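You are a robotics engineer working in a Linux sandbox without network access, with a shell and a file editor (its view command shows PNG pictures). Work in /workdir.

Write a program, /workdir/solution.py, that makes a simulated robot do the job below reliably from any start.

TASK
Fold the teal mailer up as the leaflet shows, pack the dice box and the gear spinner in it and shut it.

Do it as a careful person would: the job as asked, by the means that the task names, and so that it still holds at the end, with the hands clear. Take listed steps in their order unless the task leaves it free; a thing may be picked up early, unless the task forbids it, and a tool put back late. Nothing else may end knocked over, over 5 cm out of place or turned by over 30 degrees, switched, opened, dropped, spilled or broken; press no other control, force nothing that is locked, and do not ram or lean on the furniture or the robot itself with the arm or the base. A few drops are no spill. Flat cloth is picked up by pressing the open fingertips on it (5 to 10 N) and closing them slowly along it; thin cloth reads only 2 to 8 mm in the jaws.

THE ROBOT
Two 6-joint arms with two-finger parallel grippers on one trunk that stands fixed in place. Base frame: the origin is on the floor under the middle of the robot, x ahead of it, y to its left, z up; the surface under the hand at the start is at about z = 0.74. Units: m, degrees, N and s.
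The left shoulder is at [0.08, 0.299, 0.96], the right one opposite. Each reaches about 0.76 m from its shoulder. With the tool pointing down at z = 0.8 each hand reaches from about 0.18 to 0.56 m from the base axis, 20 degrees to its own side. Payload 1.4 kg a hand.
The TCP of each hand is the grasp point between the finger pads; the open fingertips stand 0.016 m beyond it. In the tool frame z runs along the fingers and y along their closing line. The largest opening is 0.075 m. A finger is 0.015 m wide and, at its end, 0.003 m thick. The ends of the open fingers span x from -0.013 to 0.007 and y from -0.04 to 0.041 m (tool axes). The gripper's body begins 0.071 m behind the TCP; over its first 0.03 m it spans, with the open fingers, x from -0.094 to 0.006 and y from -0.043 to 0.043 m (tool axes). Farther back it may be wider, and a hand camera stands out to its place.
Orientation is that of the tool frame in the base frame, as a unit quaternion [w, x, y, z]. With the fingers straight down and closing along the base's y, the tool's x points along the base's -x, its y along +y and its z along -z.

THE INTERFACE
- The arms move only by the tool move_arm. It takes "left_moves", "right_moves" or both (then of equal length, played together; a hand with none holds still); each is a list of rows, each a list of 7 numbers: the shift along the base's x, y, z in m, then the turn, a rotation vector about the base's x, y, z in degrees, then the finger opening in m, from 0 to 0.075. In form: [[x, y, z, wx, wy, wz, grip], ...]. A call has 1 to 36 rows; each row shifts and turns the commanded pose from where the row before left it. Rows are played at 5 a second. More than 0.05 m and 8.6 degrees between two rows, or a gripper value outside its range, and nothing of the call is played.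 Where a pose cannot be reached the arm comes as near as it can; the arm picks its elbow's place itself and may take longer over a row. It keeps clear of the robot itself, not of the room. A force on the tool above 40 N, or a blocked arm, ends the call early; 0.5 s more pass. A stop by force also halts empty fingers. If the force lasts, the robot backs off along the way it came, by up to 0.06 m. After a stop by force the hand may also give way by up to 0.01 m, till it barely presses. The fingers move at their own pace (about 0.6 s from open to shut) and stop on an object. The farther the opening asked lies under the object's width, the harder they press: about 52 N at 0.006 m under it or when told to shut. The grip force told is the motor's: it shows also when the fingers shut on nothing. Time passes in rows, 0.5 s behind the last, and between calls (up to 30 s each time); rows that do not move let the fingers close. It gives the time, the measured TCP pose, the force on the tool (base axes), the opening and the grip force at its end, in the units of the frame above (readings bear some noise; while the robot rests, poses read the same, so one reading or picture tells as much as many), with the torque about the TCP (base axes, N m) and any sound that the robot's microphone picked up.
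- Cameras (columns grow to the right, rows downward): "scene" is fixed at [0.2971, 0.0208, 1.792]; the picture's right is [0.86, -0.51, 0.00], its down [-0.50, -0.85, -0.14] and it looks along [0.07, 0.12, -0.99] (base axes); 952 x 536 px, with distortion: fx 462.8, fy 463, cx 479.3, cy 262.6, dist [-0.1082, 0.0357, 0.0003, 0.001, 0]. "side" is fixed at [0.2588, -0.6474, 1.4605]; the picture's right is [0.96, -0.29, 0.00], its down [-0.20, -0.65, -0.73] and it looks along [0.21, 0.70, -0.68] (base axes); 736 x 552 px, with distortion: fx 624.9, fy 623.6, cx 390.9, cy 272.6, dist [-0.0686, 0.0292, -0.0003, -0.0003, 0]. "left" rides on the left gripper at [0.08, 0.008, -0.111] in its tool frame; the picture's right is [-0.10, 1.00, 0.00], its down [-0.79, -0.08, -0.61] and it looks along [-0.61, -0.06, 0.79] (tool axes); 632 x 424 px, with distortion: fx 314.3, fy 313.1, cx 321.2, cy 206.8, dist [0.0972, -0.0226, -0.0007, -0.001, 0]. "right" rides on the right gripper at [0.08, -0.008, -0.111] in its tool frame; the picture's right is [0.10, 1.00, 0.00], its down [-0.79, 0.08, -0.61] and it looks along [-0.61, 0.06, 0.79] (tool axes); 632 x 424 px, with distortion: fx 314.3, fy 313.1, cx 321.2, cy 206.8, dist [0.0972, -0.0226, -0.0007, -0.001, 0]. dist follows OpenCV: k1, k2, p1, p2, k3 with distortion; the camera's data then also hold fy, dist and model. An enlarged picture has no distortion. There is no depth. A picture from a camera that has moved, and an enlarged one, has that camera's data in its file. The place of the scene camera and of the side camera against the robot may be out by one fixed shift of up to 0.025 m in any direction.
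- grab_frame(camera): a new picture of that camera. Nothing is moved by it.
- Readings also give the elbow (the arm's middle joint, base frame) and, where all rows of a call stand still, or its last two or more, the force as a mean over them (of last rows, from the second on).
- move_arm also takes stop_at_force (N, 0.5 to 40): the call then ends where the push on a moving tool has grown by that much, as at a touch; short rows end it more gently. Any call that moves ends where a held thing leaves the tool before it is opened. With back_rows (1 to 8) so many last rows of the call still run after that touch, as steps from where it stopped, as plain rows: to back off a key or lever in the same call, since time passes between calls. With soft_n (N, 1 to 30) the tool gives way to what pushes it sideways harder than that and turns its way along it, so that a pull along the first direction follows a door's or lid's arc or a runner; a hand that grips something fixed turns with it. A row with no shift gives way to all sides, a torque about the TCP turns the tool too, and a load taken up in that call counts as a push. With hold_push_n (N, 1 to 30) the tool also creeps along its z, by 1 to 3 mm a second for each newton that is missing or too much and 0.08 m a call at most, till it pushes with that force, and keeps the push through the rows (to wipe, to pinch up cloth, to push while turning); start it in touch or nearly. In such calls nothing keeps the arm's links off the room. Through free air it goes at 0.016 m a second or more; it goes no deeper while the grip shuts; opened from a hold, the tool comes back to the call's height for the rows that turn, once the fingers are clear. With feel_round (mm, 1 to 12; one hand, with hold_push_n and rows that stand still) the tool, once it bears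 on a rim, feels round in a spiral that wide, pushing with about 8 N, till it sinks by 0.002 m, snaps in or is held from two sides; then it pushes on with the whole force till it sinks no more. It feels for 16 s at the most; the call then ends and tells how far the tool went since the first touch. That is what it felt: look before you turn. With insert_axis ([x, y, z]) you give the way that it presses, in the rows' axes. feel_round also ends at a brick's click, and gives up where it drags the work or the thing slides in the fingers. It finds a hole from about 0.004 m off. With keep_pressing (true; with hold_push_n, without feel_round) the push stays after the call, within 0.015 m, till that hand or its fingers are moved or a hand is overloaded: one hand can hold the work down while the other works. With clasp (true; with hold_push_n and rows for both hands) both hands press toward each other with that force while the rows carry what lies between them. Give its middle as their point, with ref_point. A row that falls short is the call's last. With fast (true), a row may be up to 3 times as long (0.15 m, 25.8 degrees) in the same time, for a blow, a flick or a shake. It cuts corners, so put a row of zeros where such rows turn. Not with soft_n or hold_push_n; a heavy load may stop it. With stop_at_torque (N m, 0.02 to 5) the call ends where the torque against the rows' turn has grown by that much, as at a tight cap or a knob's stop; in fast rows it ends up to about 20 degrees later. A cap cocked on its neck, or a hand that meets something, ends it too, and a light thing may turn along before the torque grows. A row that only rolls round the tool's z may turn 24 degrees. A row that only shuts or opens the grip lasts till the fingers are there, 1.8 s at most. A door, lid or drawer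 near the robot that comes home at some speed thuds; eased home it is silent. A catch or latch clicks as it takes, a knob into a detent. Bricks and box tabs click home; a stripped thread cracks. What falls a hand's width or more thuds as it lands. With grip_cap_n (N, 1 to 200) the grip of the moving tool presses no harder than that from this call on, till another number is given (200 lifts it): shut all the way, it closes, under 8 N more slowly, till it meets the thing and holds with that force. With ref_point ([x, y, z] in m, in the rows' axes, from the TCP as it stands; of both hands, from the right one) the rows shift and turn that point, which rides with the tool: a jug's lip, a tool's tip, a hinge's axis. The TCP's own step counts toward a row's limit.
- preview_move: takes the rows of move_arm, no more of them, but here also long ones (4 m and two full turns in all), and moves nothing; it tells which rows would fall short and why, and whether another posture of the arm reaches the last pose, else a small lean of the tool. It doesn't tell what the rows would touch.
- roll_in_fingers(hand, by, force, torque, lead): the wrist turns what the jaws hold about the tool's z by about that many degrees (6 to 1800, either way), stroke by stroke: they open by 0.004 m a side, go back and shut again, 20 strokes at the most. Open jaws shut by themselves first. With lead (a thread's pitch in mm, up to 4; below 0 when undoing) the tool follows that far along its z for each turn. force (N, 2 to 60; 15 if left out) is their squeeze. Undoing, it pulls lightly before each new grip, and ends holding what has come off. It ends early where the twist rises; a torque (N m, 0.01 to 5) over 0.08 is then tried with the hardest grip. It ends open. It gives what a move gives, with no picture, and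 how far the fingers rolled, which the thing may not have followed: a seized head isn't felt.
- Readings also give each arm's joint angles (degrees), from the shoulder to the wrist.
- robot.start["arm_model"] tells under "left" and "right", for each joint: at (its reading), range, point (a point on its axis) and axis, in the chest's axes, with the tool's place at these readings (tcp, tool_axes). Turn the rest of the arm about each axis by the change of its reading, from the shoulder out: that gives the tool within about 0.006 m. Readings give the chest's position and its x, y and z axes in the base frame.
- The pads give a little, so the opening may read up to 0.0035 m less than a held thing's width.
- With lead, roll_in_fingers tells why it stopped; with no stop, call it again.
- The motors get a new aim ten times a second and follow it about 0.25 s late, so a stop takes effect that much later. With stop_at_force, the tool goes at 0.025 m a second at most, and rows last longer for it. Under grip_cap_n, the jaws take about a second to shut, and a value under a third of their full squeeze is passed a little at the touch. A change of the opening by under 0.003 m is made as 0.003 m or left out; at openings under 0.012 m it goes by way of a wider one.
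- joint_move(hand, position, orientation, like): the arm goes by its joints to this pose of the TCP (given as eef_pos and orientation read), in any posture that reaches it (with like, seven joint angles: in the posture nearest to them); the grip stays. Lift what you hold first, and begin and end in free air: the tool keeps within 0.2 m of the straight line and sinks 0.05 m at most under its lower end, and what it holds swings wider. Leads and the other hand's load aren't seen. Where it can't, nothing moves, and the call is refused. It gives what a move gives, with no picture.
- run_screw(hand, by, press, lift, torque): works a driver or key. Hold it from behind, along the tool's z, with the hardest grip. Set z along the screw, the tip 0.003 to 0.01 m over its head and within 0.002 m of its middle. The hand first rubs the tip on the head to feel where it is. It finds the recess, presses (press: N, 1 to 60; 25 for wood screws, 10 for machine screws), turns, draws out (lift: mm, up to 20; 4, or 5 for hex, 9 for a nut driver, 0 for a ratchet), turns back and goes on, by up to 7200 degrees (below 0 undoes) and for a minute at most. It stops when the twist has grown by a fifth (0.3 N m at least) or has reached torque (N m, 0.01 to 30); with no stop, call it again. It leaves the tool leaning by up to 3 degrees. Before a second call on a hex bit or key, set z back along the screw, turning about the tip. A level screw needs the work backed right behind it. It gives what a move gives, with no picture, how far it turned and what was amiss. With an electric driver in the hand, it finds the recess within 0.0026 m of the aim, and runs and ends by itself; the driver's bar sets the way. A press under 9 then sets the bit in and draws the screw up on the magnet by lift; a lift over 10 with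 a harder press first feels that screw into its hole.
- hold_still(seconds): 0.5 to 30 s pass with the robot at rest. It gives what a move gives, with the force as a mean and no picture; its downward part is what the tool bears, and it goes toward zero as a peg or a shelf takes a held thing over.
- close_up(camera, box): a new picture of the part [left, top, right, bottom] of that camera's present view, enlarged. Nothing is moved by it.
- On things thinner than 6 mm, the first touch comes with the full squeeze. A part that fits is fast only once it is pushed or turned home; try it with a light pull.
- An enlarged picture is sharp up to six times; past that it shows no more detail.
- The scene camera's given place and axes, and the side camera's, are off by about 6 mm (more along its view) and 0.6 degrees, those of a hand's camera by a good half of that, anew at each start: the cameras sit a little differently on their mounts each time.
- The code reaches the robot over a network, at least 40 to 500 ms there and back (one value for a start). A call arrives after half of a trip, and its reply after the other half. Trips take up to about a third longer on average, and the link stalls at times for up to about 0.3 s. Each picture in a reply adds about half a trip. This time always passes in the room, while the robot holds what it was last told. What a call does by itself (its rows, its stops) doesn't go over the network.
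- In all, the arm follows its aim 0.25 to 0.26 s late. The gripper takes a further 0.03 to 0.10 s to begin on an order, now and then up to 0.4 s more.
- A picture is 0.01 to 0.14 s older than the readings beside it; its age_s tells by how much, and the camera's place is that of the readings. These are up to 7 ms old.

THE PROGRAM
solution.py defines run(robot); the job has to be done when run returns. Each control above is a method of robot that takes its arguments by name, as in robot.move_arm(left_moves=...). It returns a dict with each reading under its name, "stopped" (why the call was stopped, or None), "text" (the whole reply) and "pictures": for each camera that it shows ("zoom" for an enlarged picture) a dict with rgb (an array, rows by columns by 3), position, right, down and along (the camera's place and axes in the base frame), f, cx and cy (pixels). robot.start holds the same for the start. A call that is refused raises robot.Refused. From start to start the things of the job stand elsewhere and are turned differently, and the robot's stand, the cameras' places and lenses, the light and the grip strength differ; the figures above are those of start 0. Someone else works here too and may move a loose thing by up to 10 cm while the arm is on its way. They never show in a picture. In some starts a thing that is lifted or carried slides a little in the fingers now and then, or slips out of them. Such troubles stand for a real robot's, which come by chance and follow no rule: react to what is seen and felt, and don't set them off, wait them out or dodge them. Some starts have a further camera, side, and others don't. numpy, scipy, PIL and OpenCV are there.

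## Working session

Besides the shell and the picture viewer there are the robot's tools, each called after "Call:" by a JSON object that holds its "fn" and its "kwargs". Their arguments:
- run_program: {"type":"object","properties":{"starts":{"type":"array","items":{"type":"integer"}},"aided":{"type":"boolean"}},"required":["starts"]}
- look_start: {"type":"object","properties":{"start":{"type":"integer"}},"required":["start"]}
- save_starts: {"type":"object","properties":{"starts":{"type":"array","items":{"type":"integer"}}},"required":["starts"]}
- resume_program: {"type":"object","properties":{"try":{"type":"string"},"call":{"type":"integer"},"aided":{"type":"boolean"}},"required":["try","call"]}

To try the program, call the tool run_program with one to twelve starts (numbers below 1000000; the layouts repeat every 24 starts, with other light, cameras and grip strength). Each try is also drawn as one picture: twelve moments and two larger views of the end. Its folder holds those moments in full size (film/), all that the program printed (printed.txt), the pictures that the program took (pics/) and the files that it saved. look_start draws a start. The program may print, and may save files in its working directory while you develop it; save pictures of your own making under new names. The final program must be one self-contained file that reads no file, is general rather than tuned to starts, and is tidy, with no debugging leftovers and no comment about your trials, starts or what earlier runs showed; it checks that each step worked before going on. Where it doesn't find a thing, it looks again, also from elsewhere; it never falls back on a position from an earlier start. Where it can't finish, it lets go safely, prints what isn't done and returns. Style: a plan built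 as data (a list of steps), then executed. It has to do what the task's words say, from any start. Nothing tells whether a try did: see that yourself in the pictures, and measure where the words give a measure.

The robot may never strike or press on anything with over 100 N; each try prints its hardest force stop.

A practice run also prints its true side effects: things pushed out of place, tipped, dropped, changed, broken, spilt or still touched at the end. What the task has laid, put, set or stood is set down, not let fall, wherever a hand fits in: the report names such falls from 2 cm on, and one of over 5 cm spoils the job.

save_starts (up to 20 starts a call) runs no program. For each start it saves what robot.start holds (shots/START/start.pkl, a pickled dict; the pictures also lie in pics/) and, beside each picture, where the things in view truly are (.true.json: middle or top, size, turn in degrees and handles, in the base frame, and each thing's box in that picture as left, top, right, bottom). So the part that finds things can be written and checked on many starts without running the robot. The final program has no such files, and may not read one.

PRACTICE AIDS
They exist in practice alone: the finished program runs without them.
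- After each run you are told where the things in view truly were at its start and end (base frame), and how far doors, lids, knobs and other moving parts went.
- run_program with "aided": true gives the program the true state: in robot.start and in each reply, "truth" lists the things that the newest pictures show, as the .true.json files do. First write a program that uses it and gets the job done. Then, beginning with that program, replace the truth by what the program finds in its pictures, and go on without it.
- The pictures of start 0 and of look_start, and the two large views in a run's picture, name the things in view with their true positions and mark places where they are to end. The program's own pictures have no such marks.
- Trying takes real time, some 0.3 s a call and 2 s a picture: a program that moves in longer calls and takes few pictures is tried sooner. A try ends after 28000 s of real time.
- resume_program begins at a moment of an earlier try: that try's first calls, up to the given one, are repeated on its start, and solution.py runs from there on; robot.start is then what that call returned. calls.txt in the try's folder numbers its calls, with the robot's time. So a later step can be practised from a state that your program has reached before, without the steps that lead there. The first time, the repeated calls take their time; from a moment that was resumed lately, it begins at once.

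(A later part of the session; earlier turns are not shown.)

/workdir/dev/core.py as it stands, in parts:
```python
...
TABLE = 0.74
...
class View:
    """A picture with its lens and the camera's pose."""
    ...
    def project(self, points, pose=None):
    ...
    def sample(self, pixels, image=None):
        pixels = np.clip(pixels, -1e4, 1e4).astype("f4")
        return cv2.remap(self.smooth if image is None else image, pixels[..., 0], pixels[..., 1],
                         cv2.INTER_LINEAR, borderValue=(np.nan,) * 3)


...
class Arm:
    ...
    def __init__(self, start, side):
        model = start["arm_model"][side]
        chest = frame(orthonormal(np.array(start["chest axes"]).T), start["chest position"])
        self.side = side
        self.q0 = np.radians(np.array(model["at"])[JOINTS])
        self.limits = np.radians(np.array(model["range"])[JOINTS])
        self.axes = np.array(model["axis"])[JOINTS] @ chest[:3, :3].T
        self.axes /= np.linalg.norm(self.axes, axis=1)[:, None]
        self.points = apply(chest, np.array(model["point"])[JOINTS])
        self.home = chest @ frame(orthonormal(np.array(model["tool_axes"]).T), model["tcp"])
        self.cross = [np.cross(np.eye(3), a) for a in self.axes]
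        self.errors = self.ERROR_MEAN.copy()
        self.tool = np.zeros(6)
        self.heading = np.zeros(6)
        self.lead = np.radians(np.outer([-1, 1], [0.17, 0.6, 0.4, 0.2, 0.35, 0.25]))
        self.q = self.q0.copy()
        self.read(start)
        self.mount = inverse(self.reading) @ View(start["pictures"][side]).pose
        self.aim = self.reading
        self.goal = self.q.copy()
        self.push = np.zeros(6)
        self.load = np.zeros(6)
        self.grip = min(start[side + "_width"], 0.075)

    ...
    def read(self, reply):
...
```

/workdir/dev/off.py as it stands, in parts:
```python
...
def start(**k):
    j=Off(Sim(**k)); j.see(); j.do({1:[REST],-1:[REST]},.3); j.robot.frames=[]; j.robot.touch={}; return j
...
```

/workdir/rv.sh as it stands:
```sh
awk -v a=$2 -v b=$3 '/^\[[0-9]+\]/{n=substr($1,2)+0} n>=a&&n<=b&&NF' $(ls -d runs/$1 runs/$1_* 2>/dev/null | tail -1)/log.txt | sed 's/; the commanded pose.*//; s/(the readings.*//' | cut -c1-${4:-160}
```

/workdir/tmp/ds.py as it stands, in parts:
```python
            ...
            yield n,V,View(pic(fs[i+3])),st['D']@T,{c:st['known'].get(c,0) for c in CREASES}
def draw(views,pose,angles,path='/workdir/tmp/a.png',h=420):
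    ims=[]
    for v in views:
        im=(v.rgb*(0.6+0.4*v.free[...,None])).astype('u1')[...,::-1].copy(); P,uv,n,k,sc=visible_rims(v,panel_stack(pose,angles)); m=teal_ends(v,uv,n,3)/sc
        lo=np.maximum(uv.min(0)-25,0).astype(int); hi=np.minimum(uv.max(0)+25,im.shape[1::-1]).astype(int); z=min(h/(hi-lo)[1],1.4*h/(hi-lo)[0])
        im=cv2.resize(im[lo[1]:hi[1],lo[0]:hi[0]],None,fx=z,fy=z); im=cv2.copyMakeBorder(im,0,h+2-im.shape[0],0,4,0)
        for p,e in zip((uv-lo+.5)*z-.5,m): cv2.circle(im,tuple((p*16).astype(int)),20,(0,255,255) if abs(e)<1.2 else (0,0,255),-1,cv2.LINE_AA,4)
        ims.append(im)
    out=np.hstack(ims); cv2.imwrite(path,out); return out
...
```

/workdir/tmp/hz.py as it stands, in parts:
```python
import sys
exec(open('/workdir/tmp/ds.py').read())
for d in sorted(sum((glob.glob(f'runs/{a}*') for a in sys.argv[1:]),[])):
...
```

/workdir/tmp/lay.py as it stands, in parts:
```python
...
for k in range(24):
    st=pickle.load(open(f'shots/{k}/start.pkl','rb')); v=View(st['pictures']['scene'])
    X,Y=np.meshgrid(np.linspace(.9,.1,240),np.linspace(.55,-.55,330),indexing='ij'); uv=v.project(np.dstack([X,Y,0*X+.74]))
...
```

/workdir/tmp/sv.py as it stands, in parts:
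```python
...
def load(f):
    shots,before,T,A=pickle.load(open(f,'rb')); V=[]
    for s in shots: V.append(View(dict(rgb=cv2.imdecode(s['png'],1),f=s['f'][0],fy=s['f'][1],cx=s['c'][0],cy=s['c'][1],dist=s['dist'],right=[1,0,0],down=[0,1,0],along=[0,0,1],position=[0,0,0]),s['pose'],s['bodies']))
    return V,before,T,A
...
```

```bash
cd /workdir; for r in runs/068_start*; do echo -n "${r#runs/} "; awk '/== (fold the front wall up|crease|tip the front)/{f=1} f&&/table at|over:|SEE|f[0-9]\.[0-9] r/{print; if(/SEE/)f=0}' $r/log.txt | sed -E 's/^\[[0-9]+\] [0-9]+s //; s/ F\([^)]*\) w[0-9]+//g; s/ (back|lid|lo|ro|lw|rw|lbe|rbe)=[-0-9()+]+//g; s/ \| / /; s/^([^;]*;){1,9}(([^;]*;){3}) $/..\2/; s/ r[0-9]+;/;/g' | tr '\n' '|' | cut -c1-900; echo; echo; done
```

```text
068_start14 SEE 448,-11,-87 front=10|table at -7.7: front=6 d0,0,0 R(27,-120,1) L(12,27,7)|15>-3 f2.0; 15>-3 f4.6; 15>-2 f7.0; |over:  d1,0,0|SEE 448,-11,-87 front=14|table at -6.8: front=6 d0,-1,0 R(25,-119,1)|14>-3 f2.0; 15>-3 f4.6; 15>-3 f7.0; |over:  d0,-1,0|SEE 449,-11,-87 |table at -0.6: front=15 d0,-1,0 R(23,-115,8)|.. 156>146 f5.1; 156>148 f6.7; 156>148 f7.0;|over: front=150 rfe=-42 lfe=-42 d1,0,0 R(22,1,40)|SEE 450,-11,-87 front=89 lfe=-21(+9) rfe=-21(+8)|


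068_start15 SEE 443,-0,-94 front=9|table at -0.4: front=9 d1,0,0 R(24,-116,8) L(14,22,-1)|.. 156>145 f5.3; 156>147 f7.0; 156>147 f7.0;|over: front=148 rfe=-32 lfe=-32 d1,0,0 R(20,-2,40)|SEE 443,-0,-94 front=88 lfe=-16 rfe=-16|


068_start17 SEE 450,3,-93 ERR(2.1,0.4,0.1) front=9|table at 2.3: front=9 d1,-2,0 R(23,-112,11) L(10,26,5)|.. 156>144 f5.6; 156>146 f7.0; 156>147 f7.0;|over: front=152 rfe=-47 lfe=-47 d1,-2,0 R(17,3,42)|SEE 450,3,-93 ERR(2.4,-0.7,-0.1) front=89 lfe=-24(+23) rfe=-24(+8)|


068_start19 SEE 454,1,-92 ERR(-1.2,5.0,0.7)|SEE 452,2,-92 ERR(-1.9,2.3,0.5) |SEE 450,2,-92 ERR(-2.2,2.6,0.5) |SEE 451,2,-92 ERR(-1.6,4.3,0.6) front=10|table at -8.3: front=5 d4,2,-1 R(28,-119,0) L(11,20,1)|15>-2 f2.0; 16>-2 f4.6; 16>-2 f7.0; |over:  d4,2,-1|SEE 452,2,-91 ERR(-0.9,4.4,0.4) front=16|table at -6.3: front=7 d4,1,0 R(27,-116,2) L(12,16,1)|16>-1 f2.0; 17>-0 f4.5; 18>0 f7.0; |over:  d4,1,0 R(24,-109,8)|SEE 452,2,-91 ERR(-2.4,2.8,0.5) rfe=0(-8)|table at -5.7: front=8 d3,2,0 R(26,-117,3)|17>-0 f2.0; 18>0 f4.6; 18>0 f7.0; |over:  d3,2,0|SEE 453,3,-91 ERR(-1.3,4.6,0.5) |


068_start20 SEE 448,1,-93 front=8|SEE 452,1,-93 |table at 1.6: front=8 d0,0,0 R(25,-116,10) L(7,29,7)|.. 152>141 f3.9; 156>144 f5.5; 156>146 f7.0;|over: front=148 rfe=-33 lfe=-33 d0,0,0 R(18,3,45)|SEE 452,1,-93 front=88 lfe=-16 rfe=-16|


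068_start21 SEE 449,-9,-88 front=8|table at 2.2: front=8 d-1,0,0 R(25,-117,11) L(12,24,8)|.. 154>144 f6.2; 156>147 f7.0; 156>148 f7.0;|over: front=154 rfe=-54 lfe=-54 d-1,0,0 R(29,-6,34)|SEE 450,-9,-88 front=92 lfe=-29(+27) rfe=-29(+27)|
```

```bash
cd /workdir && grep -h 'under \[' runs/068_start1[49]/log.txt | grep -v 'under \[ *[89][0-9]\.\|under \[ *[12][0-9][0-9]\.' | cut -c1-130; echo; awk '/== fold the left wall up/{f=1} f' runs/068_start20/log.txt | grep -v '^$' | head -48 | cut -c1-170; echo; grep -A3 '== press the' runs/068_start15/log.txt | grep -v '^$' | grep -v '^--'| cut -c1-140
```

```text
[186] 265s under [  26.9 -120.1   -4.5]: front=9 | d0,0,0 R(23,-111,4) F(3,-9,6) w26
[202] 307s under [  29.6 -122.4   -5.4]: front=9 | d0,-1,0 R(25,-113,3) F(2,-14,11) w26
[218] 349s under [  26.4 -122.1   -0.9]:  | d0,-1,0
[285] 439s under [  30.3 -117.5   -4.1]: front=9 | d4,2,-1 R(26,-108,4) F(2,-9,6) w26
[301] 485s under [  28.8 -119.3   -3.4]: front=12 | d4,1,0 R(25,-110,5) F(2,-10,7) w26
[317] 532s under [  28.2 -118.1   -1.9]: front=13 | d3,2,0 R(24,-109,6) F(3,-11,8) w26

[362] == fold the left wall up and roll it in
[366] 672s side held: ri=86 li=8 | d-2,-1,0[(1, 0)] R(79,-12,44) F(1,-2,19) w9 L(201,-23,54) F(1,0,1) w75
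[368] 674s table at -0.3:  | d-1,-1,0[(1, 0)] L(191,-25,26) F(0,2,4) w75
[369] 675s under [204.9 -23.5   0.1]:  | d-1,-1,0[(1, 0)] L(176,-23,26) F(-1,1,-1) w75
[370] 678s up: li=11 lt=2 lo=50 | d-1,-1,0 L(99,1,75) F(-8,-4,7) w75
62>69 f2.0 r65; 83>87 f1.1 r66; 101>91 f1.0 r65; 104>92 f2.5 r65; 104>93 f4.3 r65; 104>96 f6.0 r65; 104>98 f7.2 r66; 104>100 f8.0 r66; 
[379] 690s stop: lt=11 lo=91 lfe=107 lbe=108 | d8,4,-2[(1, 0)] R(85,-11,43) F(2,-2,17) w9 L(45,6,93) F(-12,-3,6) w75
[380] 692s rest: lt=1 | d8,4,-2[(1, 0)] L(147,-10,143) F(0,1,0) w75
[382] 696s again: lt=6 li=15 lfe=94 lbe=92 | d8,4,-2[(1, 0)] L(96,-12,72) F(-2,-1,0) w75
[383] 697s bent: lt=40 li=28 | d8,4,-2[(1, 0)] L(75,-10,55) F(-1,-1,3) w75
[384] 698s rolled175: lt=66 li=26 | d8,4,-2[(1, 0)] L(67,-11,51) F(-1,0,1) w59
[385] 700s rolled193: lt=91 li=24 | d8,4,-2[(1, 0)] L(64,-11,43) F(-1,-2,2) w55
[386] 701s rolled213: lfe=91 lt=98 lo=89 li=35 lbe=91 | d8,4,-2[(1, 0)] L(65,-10,36) F(0,-1,2) w47
[387] 702s rolled230: li=52 | d8,4,-2[(1, 0)] L(68,-9,29) F(0,-1,2) w38
[388] 703s rolled245: lfe=90 li=62 lbe=90 | d8,4,-2[(1, 0)] L(69,-9,24) F(0,-2,3) w28
[389] 704s rolled260: li=73 lt=91 | d6,4,-2[(1, 0)]
[390] 706s shut: li=110 lo=90 lt=70 | d4,5,-1[(1, 0)] R(83,-8,43) F(1,0,14) w9 L(77,-10,24) F(-1,-2,3) w8
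[391] 710s slid:  | d4,5,-1[(1, 0)] L(71,-7,25) F(1,1,18) w8 [[449.0, -23.0], [-465.0, 4.0]]
[392] 713s side: li=108 | d4,5,-1[(1, 0)]
[397] 719s SEE 429,-9,-88 lo=90 lt=70(+18) li=109(-17) rt=94(-5) ri=86(+6)
[397] == press the left wall's tab into its slot
[399] 743s pressed: rt=94 | d1,-1,0[(1, 0)] L(72,-12,63) F(2,-1,23) w0
[404] 748s SEE 429,-9,-88 lt=70(+18) li=109(-17) rt=94(-5) ri=86(+7)
[404] == press the left wall's tab into its slot
[406] 767s pressed:  | d0,0,0[(1, 0)]
[411] 772s SEE 429,-9,-88 lt=70(+18) li=108(-16) rt=94(-5) ri=86(+7)
[411] == press the left wall's tab into its slot
[413] 790s pressed: li=108 | d0,0,0[(1, 0)]
[418] 795s SEE 429,-8,-88 lt=70(+18) li=108(-16) rt=94(-5) ri=86(+7)
== TROUBLE not done: press the left wall's tab into its slot
[418] 795s item at -468 -2:  | d0,-1,0 [[450.0, -21.0], [-464.0, 3.0]]
[418] == pack the gear spinner
[421] 813s gear spinner moved 1.2 0.0 grasp -156 -30:  | d0,-1,0
[426] 823s above:  | d0,-1,0 L(23,3,87) F(-3,-2,0) w51
[429] 827s down: li=89 back=89 lo=88 lt=66 | d-4,4,4 L(22,6,11) F(1,0,4) w51
[431] 834s packed: li=63 lfe=89 | d-24,2,2 L(2,1,99) F(-1,1,-2) w0
[435] 836s SEE 430,16,-86 lo=52 lt=53(+35) li=63(+29) rt=94(-5) ri=86(+7)
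[437] 836s item at -27 3: lt=53 lo=52 lbe=89 | d0,-2,0 [[474.0, -40.0], [-29.0, 4.0]]
[440] 836s item at 447 -44:  | d0,-2,0 [[474.0, -40.0], [-29.0, 4.0]]
[440] == draw the mailer to where both hands reach it
[444] 853s carried: lo=50 | d-1,1,0
[448] 854s SEE 418,1,-90 lt=54(+34) li=64(+28) rt=94(-5) ri=86(+7)
[448] == pack the dice box
[451] 860s dice box moved 29.5 -1.1 grasp 180 -30:  | d1,0,0
[454] 861s dice box moved 2.3 3.9 grasp 179 -30:  | d1,0,0
[459] 872s above:  | d1,0,0 R(24,2,84) F(3,-2,0) w45
[461] == TROUBLE the dice box has met something
[463] 881s down:  | d-2,3,0

[341] == press the right wall's tab into its slot
[343] 591s pressed: rt=94 ri=85 | d0,-1,0 R(75,-15,58) F(1,-1,18) w0
[348] 596s SEE 423,-6,-89 rt=94(-6) ri=85(+7)
[348] == press the right wall's tab into its slot
[350] 613s pressed:  | d0,-1,0 R(73,-15,59) F(1,-1,19) w0
[355] 618s SEE 423,-6,-89 rt=95(-7) ri=85(+7)
[408] == press the left wall's tab into its slot
[410] 756s pressed: lt=95 li=84 | d0,-1,0[(1, 0)] L(74,-14,57) F(1,0,16) w0
[415] 761s SEE 428,-4,-89 lt=95(-7) li=84(+8) rt=94(-5) ri=86(+6)
[415] == press the left wall's tab into its slot
[417] 780s pressed:  | d0,-1,0
[422] 785s SEE 428,-4,-89 lt=95(-7) li=84(+8) rt=94(-5) ri=86(+6)
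[422] == press the left wall's tab into its slot
[424] 802s pressed:  | d0,0,0
[429] 807s SEE 427,-3,-90 lt=95(-7) li=84(+8) rt=94(-5) ri=86(+6)
[556] == press the lid home
[563] 1081s heights [63.1 60.7]:  | d-1,0,0 L(1,-37,87) F(0,0,-2) w0
[568] 1085s SEE 424,-3,-89 lid=92(-5) lo=90(-3) lt=93(-5) li=86(+6) rt=95(-6) ri=85(+7)
```

```bash
cd /workdir && cat > tmp/te.py <<'E'
exec(open('/workdir/tmp/ds.py').read())
ims=[]
for k in range(24):
    s=pickle.load(open(f'shots/{k}/start.pkl','rb')); v=View(s['pictures']['scene'])
    x,y=np.meshgrid(np.arange(0.40,0.16,-0.002),np.arange(0.36,-0.36,-0.003),indexing='ij')
    im=np.nan_to_num(v.sample(v.project(np.dstack([x,y,x*0+TABLE])))).astype('u1').copy()
    for X in (0.35,0.30,0.25): r=int((0.4-X)/0.002); im[r,::6]=(255,0,0); im[r,1::6]=(255,0,0)
    cv2.putText(im,str(k),(2,112),0,0.5,(255,255,0),2); ims.append(cv2.copyMakeBorder(im,0,3,0,3,0))
cv2.imwrite('tmp/a.png',np.vstack([np.hstack(ims[i:i+6]) for i in range(0,24,6)])[...,::-1])
E
python3 tmp/te.py; sh rv.sh 068_start19 50 290 130 | grep -E 'SEE|calib|^D|TROUBLE|==' | head -50; grep '^D' runs/068*/log.txt; grep -h calibrated runs/068*/log.txt
```

```text
[74] calibrated [0.7 0.7 0.9 1.8 2.1 3.1]
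D [ 9.3 13.1  0.   0.   0.  29.2]
[90] 89s SEE 521,-171,68 
[92] == set the gear spinner aside
[100] == TROUBLE the gear spinner has slipped from the fingers
[108] 111s SEE 521,-171,67 ERR(-0.1,3.9,0.1) 
[110] == set the gear spinner aside
[125] 131s SEE 521,-171,67 ERR(-0.2,3.9,0.1) 
[127] == turn the flat mailer toward the hands
[136] 144s SEE 479,-92,71 ERR(-0.5,3.8,0.5) 
[136] == turn the flat mailer toward the hands
[145] 157s SEE 432,-12,74 ERR(-0.4,3.0,0.6) 
[145] == turn the flat mailer toward the hands
[154] 170s SEE 441,-21,28 ERR(-0.5,2.2,0.7) 
[154] == turn the flat mailer toward the hands
[156] == TROUBLE stopped in row 5 (right hand): the force on the tool passed its limit at 40 N 
[166] 186s SEE 441,-21,28 ERR(-0.7,2.7,0.8) 
[166] == turn the flat mailer toward the hands
[175] 199s SEE 456,-30,0 ERR(-0.7,2.8,0.1) 
[175] == turn the flat mailer toward the hands
[184] 211s SEE 424,-3,-2 
[184] == turn the flat mailer toward the hands
[193] 224s SEE 438,-8,-29 ERR(-0.6,3.1,0.4) 
[193] == turn the flat mailer toward the hands
[202] 236s SEE 440,-11,-52 ERR(-0.3,2.8,0.4) 
[202] == turn the flat mailer toward the hands
[211] 248s SEE 380,49,-56 ERR(0.1,2.5,0.6) 
[211] == tip a wing up
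[220] 270s SEE 379,50,-56 ERR(-0.3,2.7,0.3) lw=8
[220] == fold the back wall up
[243] 325s SEE 454,1,-92 ERR(-1.2,3.0,0.5) back=84(-10) lid=-6 lw=5
[243] == tip the front wall up
[252] 348s SEE 454,1,-92 ERR(-1.2,5.0,0.7) back=72
[252] == tip the front wall up
[261] 373s SEE 452,2,-92 ERR(-1.9,2.3,0.5) 
[261] == tip the front wall up
[270] 397s SEE 450,2,-92 ERR(-2.2,2.6,0.5) 
[270] == tip the front wall up
[279] 421s SEE 451,2,-92 ERR(-1.6,4.3,0.6) front=10
[279] == fold the front wall up
runs/068_start14/log.txt:D [1.3 1.  0.  0.  0.  5.7]
runs/068_start14/log.txt:DONE
runs/068_start15/log.txt:D [ 1.4  9.7  0.   0.   0.  26.7]
runs/068_start15/log.txt:DONE
runs/068_start17/log.txt:D [-6.2  7.6  0.   0.   0.  18. ]
runs/068_start19/log.txt:D [ 9.3 13.1  0.   0.   0.  29.2]
runs/068_start20/log.txt:D [-4.1 10.3  0.   0.   0.  33.5]
runs/068_start21/log.txt:D [ -1.4 -13.    0.    0.    0.  -35.9]
[74] calibrated [0.5 0.5 0.7 1.5 1.4 2.3]
[74] calibrated [0.8 0.5 0.7 2.1 1.8 1.9]
[74] calibrated [0.4 0.5 0.6 1.3 1.1 1.8]
[74] calibrated [0.7 0.7 0.9 1.8 2.1 3.1]
[74] calibrated [0.4 0.7 0.7 1.9 1.2 2.2]
[74] calibrated [0.8 0.8 0.7 1.1 1.5 2.2]
```

View /workdir/tmp/a.png

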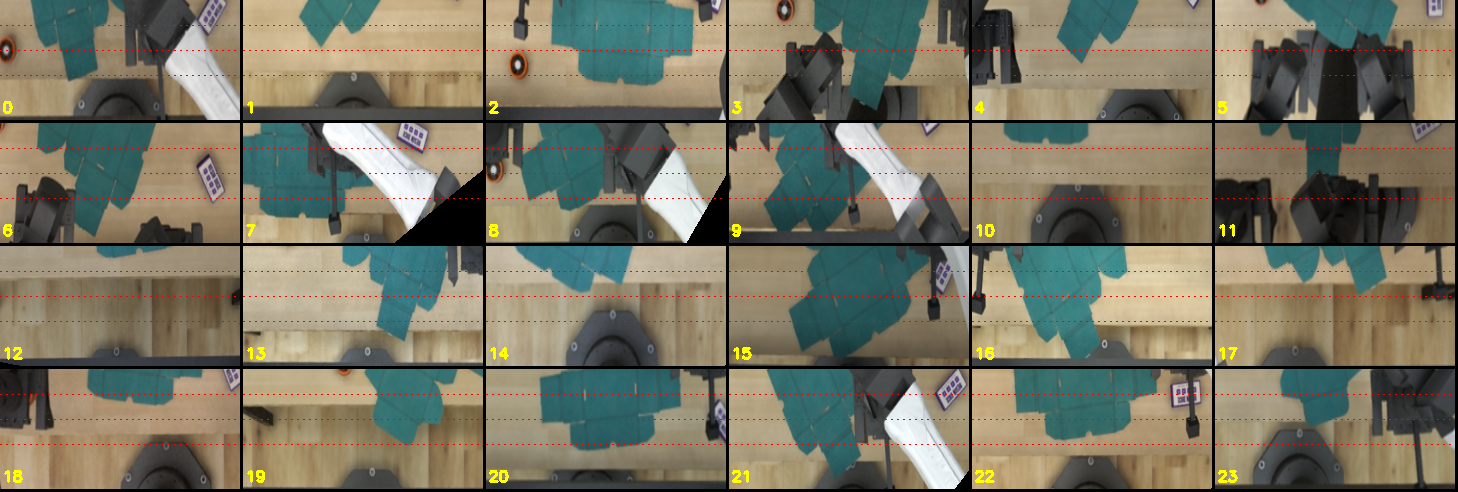

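```bash
cd /workdir; wc -l dev/*.py; cat dev/plan.py
```

```text
   487 dev/core.py
   114 dev/dbg.py
   125 dev/dbg_old.py
   270 dev/items.py
   123 dev/job.py
    25 dev/kin.py
    39 dev/lib0.py
    26 dev/lib1.py
    49 dev/model.py
   107 dev/off.py
   108 dev/plan.py
   181 dev/see.py
   144 dev/sim.py
   558 dev/steps.py
    58 dev/vis0.py
  2414 total


# ---------------------------------------------------------------- the plan

def angles_within(**ranges):
    return lambda job, side: all(low <= job.angle(name, side) <= high for name, (low, high) in ranges.items())


def is_arranged(job, side):
    shift, angle = off_stage(job)
    return np.linalg.norm(shift) < 0.012 and abs(angle) < 4


def is_at_workplace(job, side):
    miss = gap(WORKPLACE, job.pose)
    return job.angle("lid") > 20 or -0.015 < miss[0] < 0.008 and abs(miss[1]) < 0.02 and abs(np.degrees(miss[5])) < 4


def is_side_tipped(job, side):
    return job.angle("inner", side) > 7 or job.angle("outer", side) > 7


def is_locked(job, side):
    """The fingertip has borne on the wall's top, and each tab has been heard to click."""
    return HAND[side] in job.pressed and job.clicks >= len(job.pressed) and job.angle("outer", side) > 83


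Step = namedtuple("Step", "what act side done outcomes first tries vital", defaults=((), (), 3, True))
RIGHT, LEFT, LEADING = 1, -1, 0

TURN_BLANK = Step("turn the flat mailer toward the hands", arrange, LEADING, is_arranged, tries=16)
TIP_WING = Step("tip a wing up", tip_wing, LEADING, angles_within(wing=(7, 90)), [{"wing": (10, 7)}], [TURN_BLANK], 5)
TIP_FRONT = Step("tip the front wall up", tip_front, RIGHT, angles_within(front=(7, 95)), [{"front": (10, 6)}], tries=5)
DRAW_NEAR = {side: Step("draw the mailer to where both hands reach it", carry, side, is_at_workplace, tries=2) for side in HAND}
TIP_SIDE = {side: Step(f"tip the {HAND[side]} wall up", tip_side, side, is_side_tipped, [{"inner": (10, 6), "top": (0, 2), "outer": (0, 2)}], [DRAW_NEAR[-side]], 5) for side in HAND}
FRONT_UP = {"front": (84, 10), "back": (72, 8), "left_front_ear": (-4, 5), "right_front_ear": (-4, 5)}
ROLLED_IN = {"outer": (90, 6), "top": (88, 1), "inner": (92, 1), "front_ear": (90, 1), "back_ear": (90, 1), "front": (88, 6), "back": (88, 6)}
SPRUNG_OPEN = {"outer": (52, 10), "top": (50, 3), "inner": (35, 20), "front_ear": (93, 5), "back_ear": (93, 5), "front": (84, 6), "back": (80, 6)}
ROLL_SIDE = {side: Step(f"fold the {HAND[side]} wall up and roll it in", fold, side, angles_within(outer=(83, 100)), [ROLLED_IN, SPRUNG_OPEN], [TIP_SIDE[side], DRAW_NEAR[-side]], 4)
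             for side, fold in ((RIGHT, first_side), (LEFT, second_side))}
LOCK_SIDE = {side: Step(f"press the {HAND[side]} wall's tab into its slot", click_side, side, is_locked, [ROLLED_IN, SPRUNG_OPEN], [ROLL_SIDE[side]], vital=False) for side in HAND}
FOLD_TUCK = Step("fold the tuck flap", fold_tuck, LEFT, angles_within(tuck=(56, 100)), [{"tuck": (62, 10), "lid": (-15, 10)}], [DRAW_NEAR[LEFT]])
REOPEN_LID = Step("open the half shut lid again", reopen_lid, LEFT, angles_within(lid=(-60, 5)), [{"lid": (-5, 15), "tuck": (58, 8)}])
SHUT = {"lid": (91, 6), "tuck": (88, 1), "left_wing": (100, 1), "right_wing": (100, 1)}

PLAN = [
    Step("find the flat mailer", survey, RIGHT, lambda job, side: job.surveyed),
    Step("set the gear spinner aside", park, LEFT, is_parked, tries=5),
    Step("set the dice box aside", park, RIGHT, is_parked, tries=5),
    Step("fold the back wall up", raise_back, LEADING, angles_within(back=(60, 95)),
         [{"back": (72, 12), "lid": (0, 10), "wing": (5, 10), "tuck": (0, 4)}], [TURN_BLANK, TIP_WING]),
    Step("fold the front wall up", raise_front, RIGHT, angles_within(front=(60, 95)), [FRONT_UP], [TIP_FRONT]),
    Step("crease the front wall till it stands square", raise_front, RIGHT, angles_within(front=(83, 95)), [FRONT_UP], tries=2, vital=False),
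    *(Step(f"fold the {HAND[side]} ears in", fold_ears, side, angles_within(front_ear=(80, 120), back_ear=(80, 120)),
           [{"front_ear": (92, 12), "back_ear": (92, 12), "front": (80, 8), "back": (72, 8)}], [DRAW_NEAR[LEFT]]) for side in (LEFT, RIGHT)),
    ROLL_SIDE[RIGHT],
    LOCK_SIDE[RIGHT],
    ROLL_SIDE[LEFT],
    LOCK_SIDE[LEFT],
    Step("pack the gear spinner", pack, LEFT, is_packed, first=[DRAW_NEAR[LEFT]], tries=5),
    Step("pack the dice box", pack, RIGHT, is_packed, first=[DRAW_NEAR[LEFT]], tries=5),
    *(Step(f"slide the {ITEM[side].name} clear of the lid's flaps", settle, side, is_settled, vital=False) for side in (LEFT, RIGHT)),
    *(Step(f"fold the {HAND[side]} wing", fold_wing, side, angles_within(wing=(84, 125)), [{"wing": (98, 12), "lid": (-5, 8)}], [DRAW_NEAR[LEFT]]) for side in (RIGHT, LEFT)),
    FOLD_TUCK,
    Step("shut the lid", close_lid, LEFT, angles_within(lid=(75, 100)), [SHUT, {"lid": (45, 12), "tuck": (62, 8)}], [REOPEN_LID, FOLD_TUCK, DRAW_NEAR[LEFT]], 4),
    Step("press the lid home", press_lid, LEFT, lambda job, side: "lid" in job.pressed and job.angle("lid") > 80, [SHUT]),
]


def let_go(job, side):
    """Set down what a hand carries, or open it and draw it back from wherever it is."""
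    arm = job.arms[HAND[side]]
    T = arm.pose
    if side in job.held and arm.width / MM > ITEM[side].width - 8:
        high = frame(T[:3, :3], [T[0, 3], T[1, 3], TABLE + 0.1])
        set_aside(job, side, [Way(high), Way(frame(None, (0, -0.15 * side, 0)) @ high)])
    elif T[2, 3] < TABLE + 0.25 and np.linalg.norm(T[:2, 3] - job.pose[:2, 3]) < 0.35 or T[2, 3] < TABLE + 0.1:
        job.move({arm.side: [Way(T, rows=2), Way(T, min(arm.width + 0.025, 0.075), rows=4)]})
        job.move({arm.side: [Way(frame(None, 0.04 * ([0, 0, 1] - T[:3, 2])) @ T)]}, 0.1)


def attempt(job, act, side):
    """Whether act went through; where it did not, the hands let go."""
    try:
        act(job, side)
        return True
    except (Trouble, job.robot.Refused) as trouble:
        job.note(f"== TROUBLE {trouble}")
    for hand in (-side, side):
        with contextlib.suppress(Trouble, job.robot.Refused):
            let_go(job, hand)
    job.held.clear()
    return False


def carry_out(job, step):
    """Try a step until it is seen to be done."""
    side = step.side or job.lead
    for _ in range(step.tries):
        if step.done(job, side):
            return True
        for preparation in step.first:
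            carry_out(job, preparation)
        job.note(f"== {step.what}")
        attempt(job, step.act, side)
        if job.surveyed:
            job.see(side, step.outcomes)
    return step.done(job, side)
```

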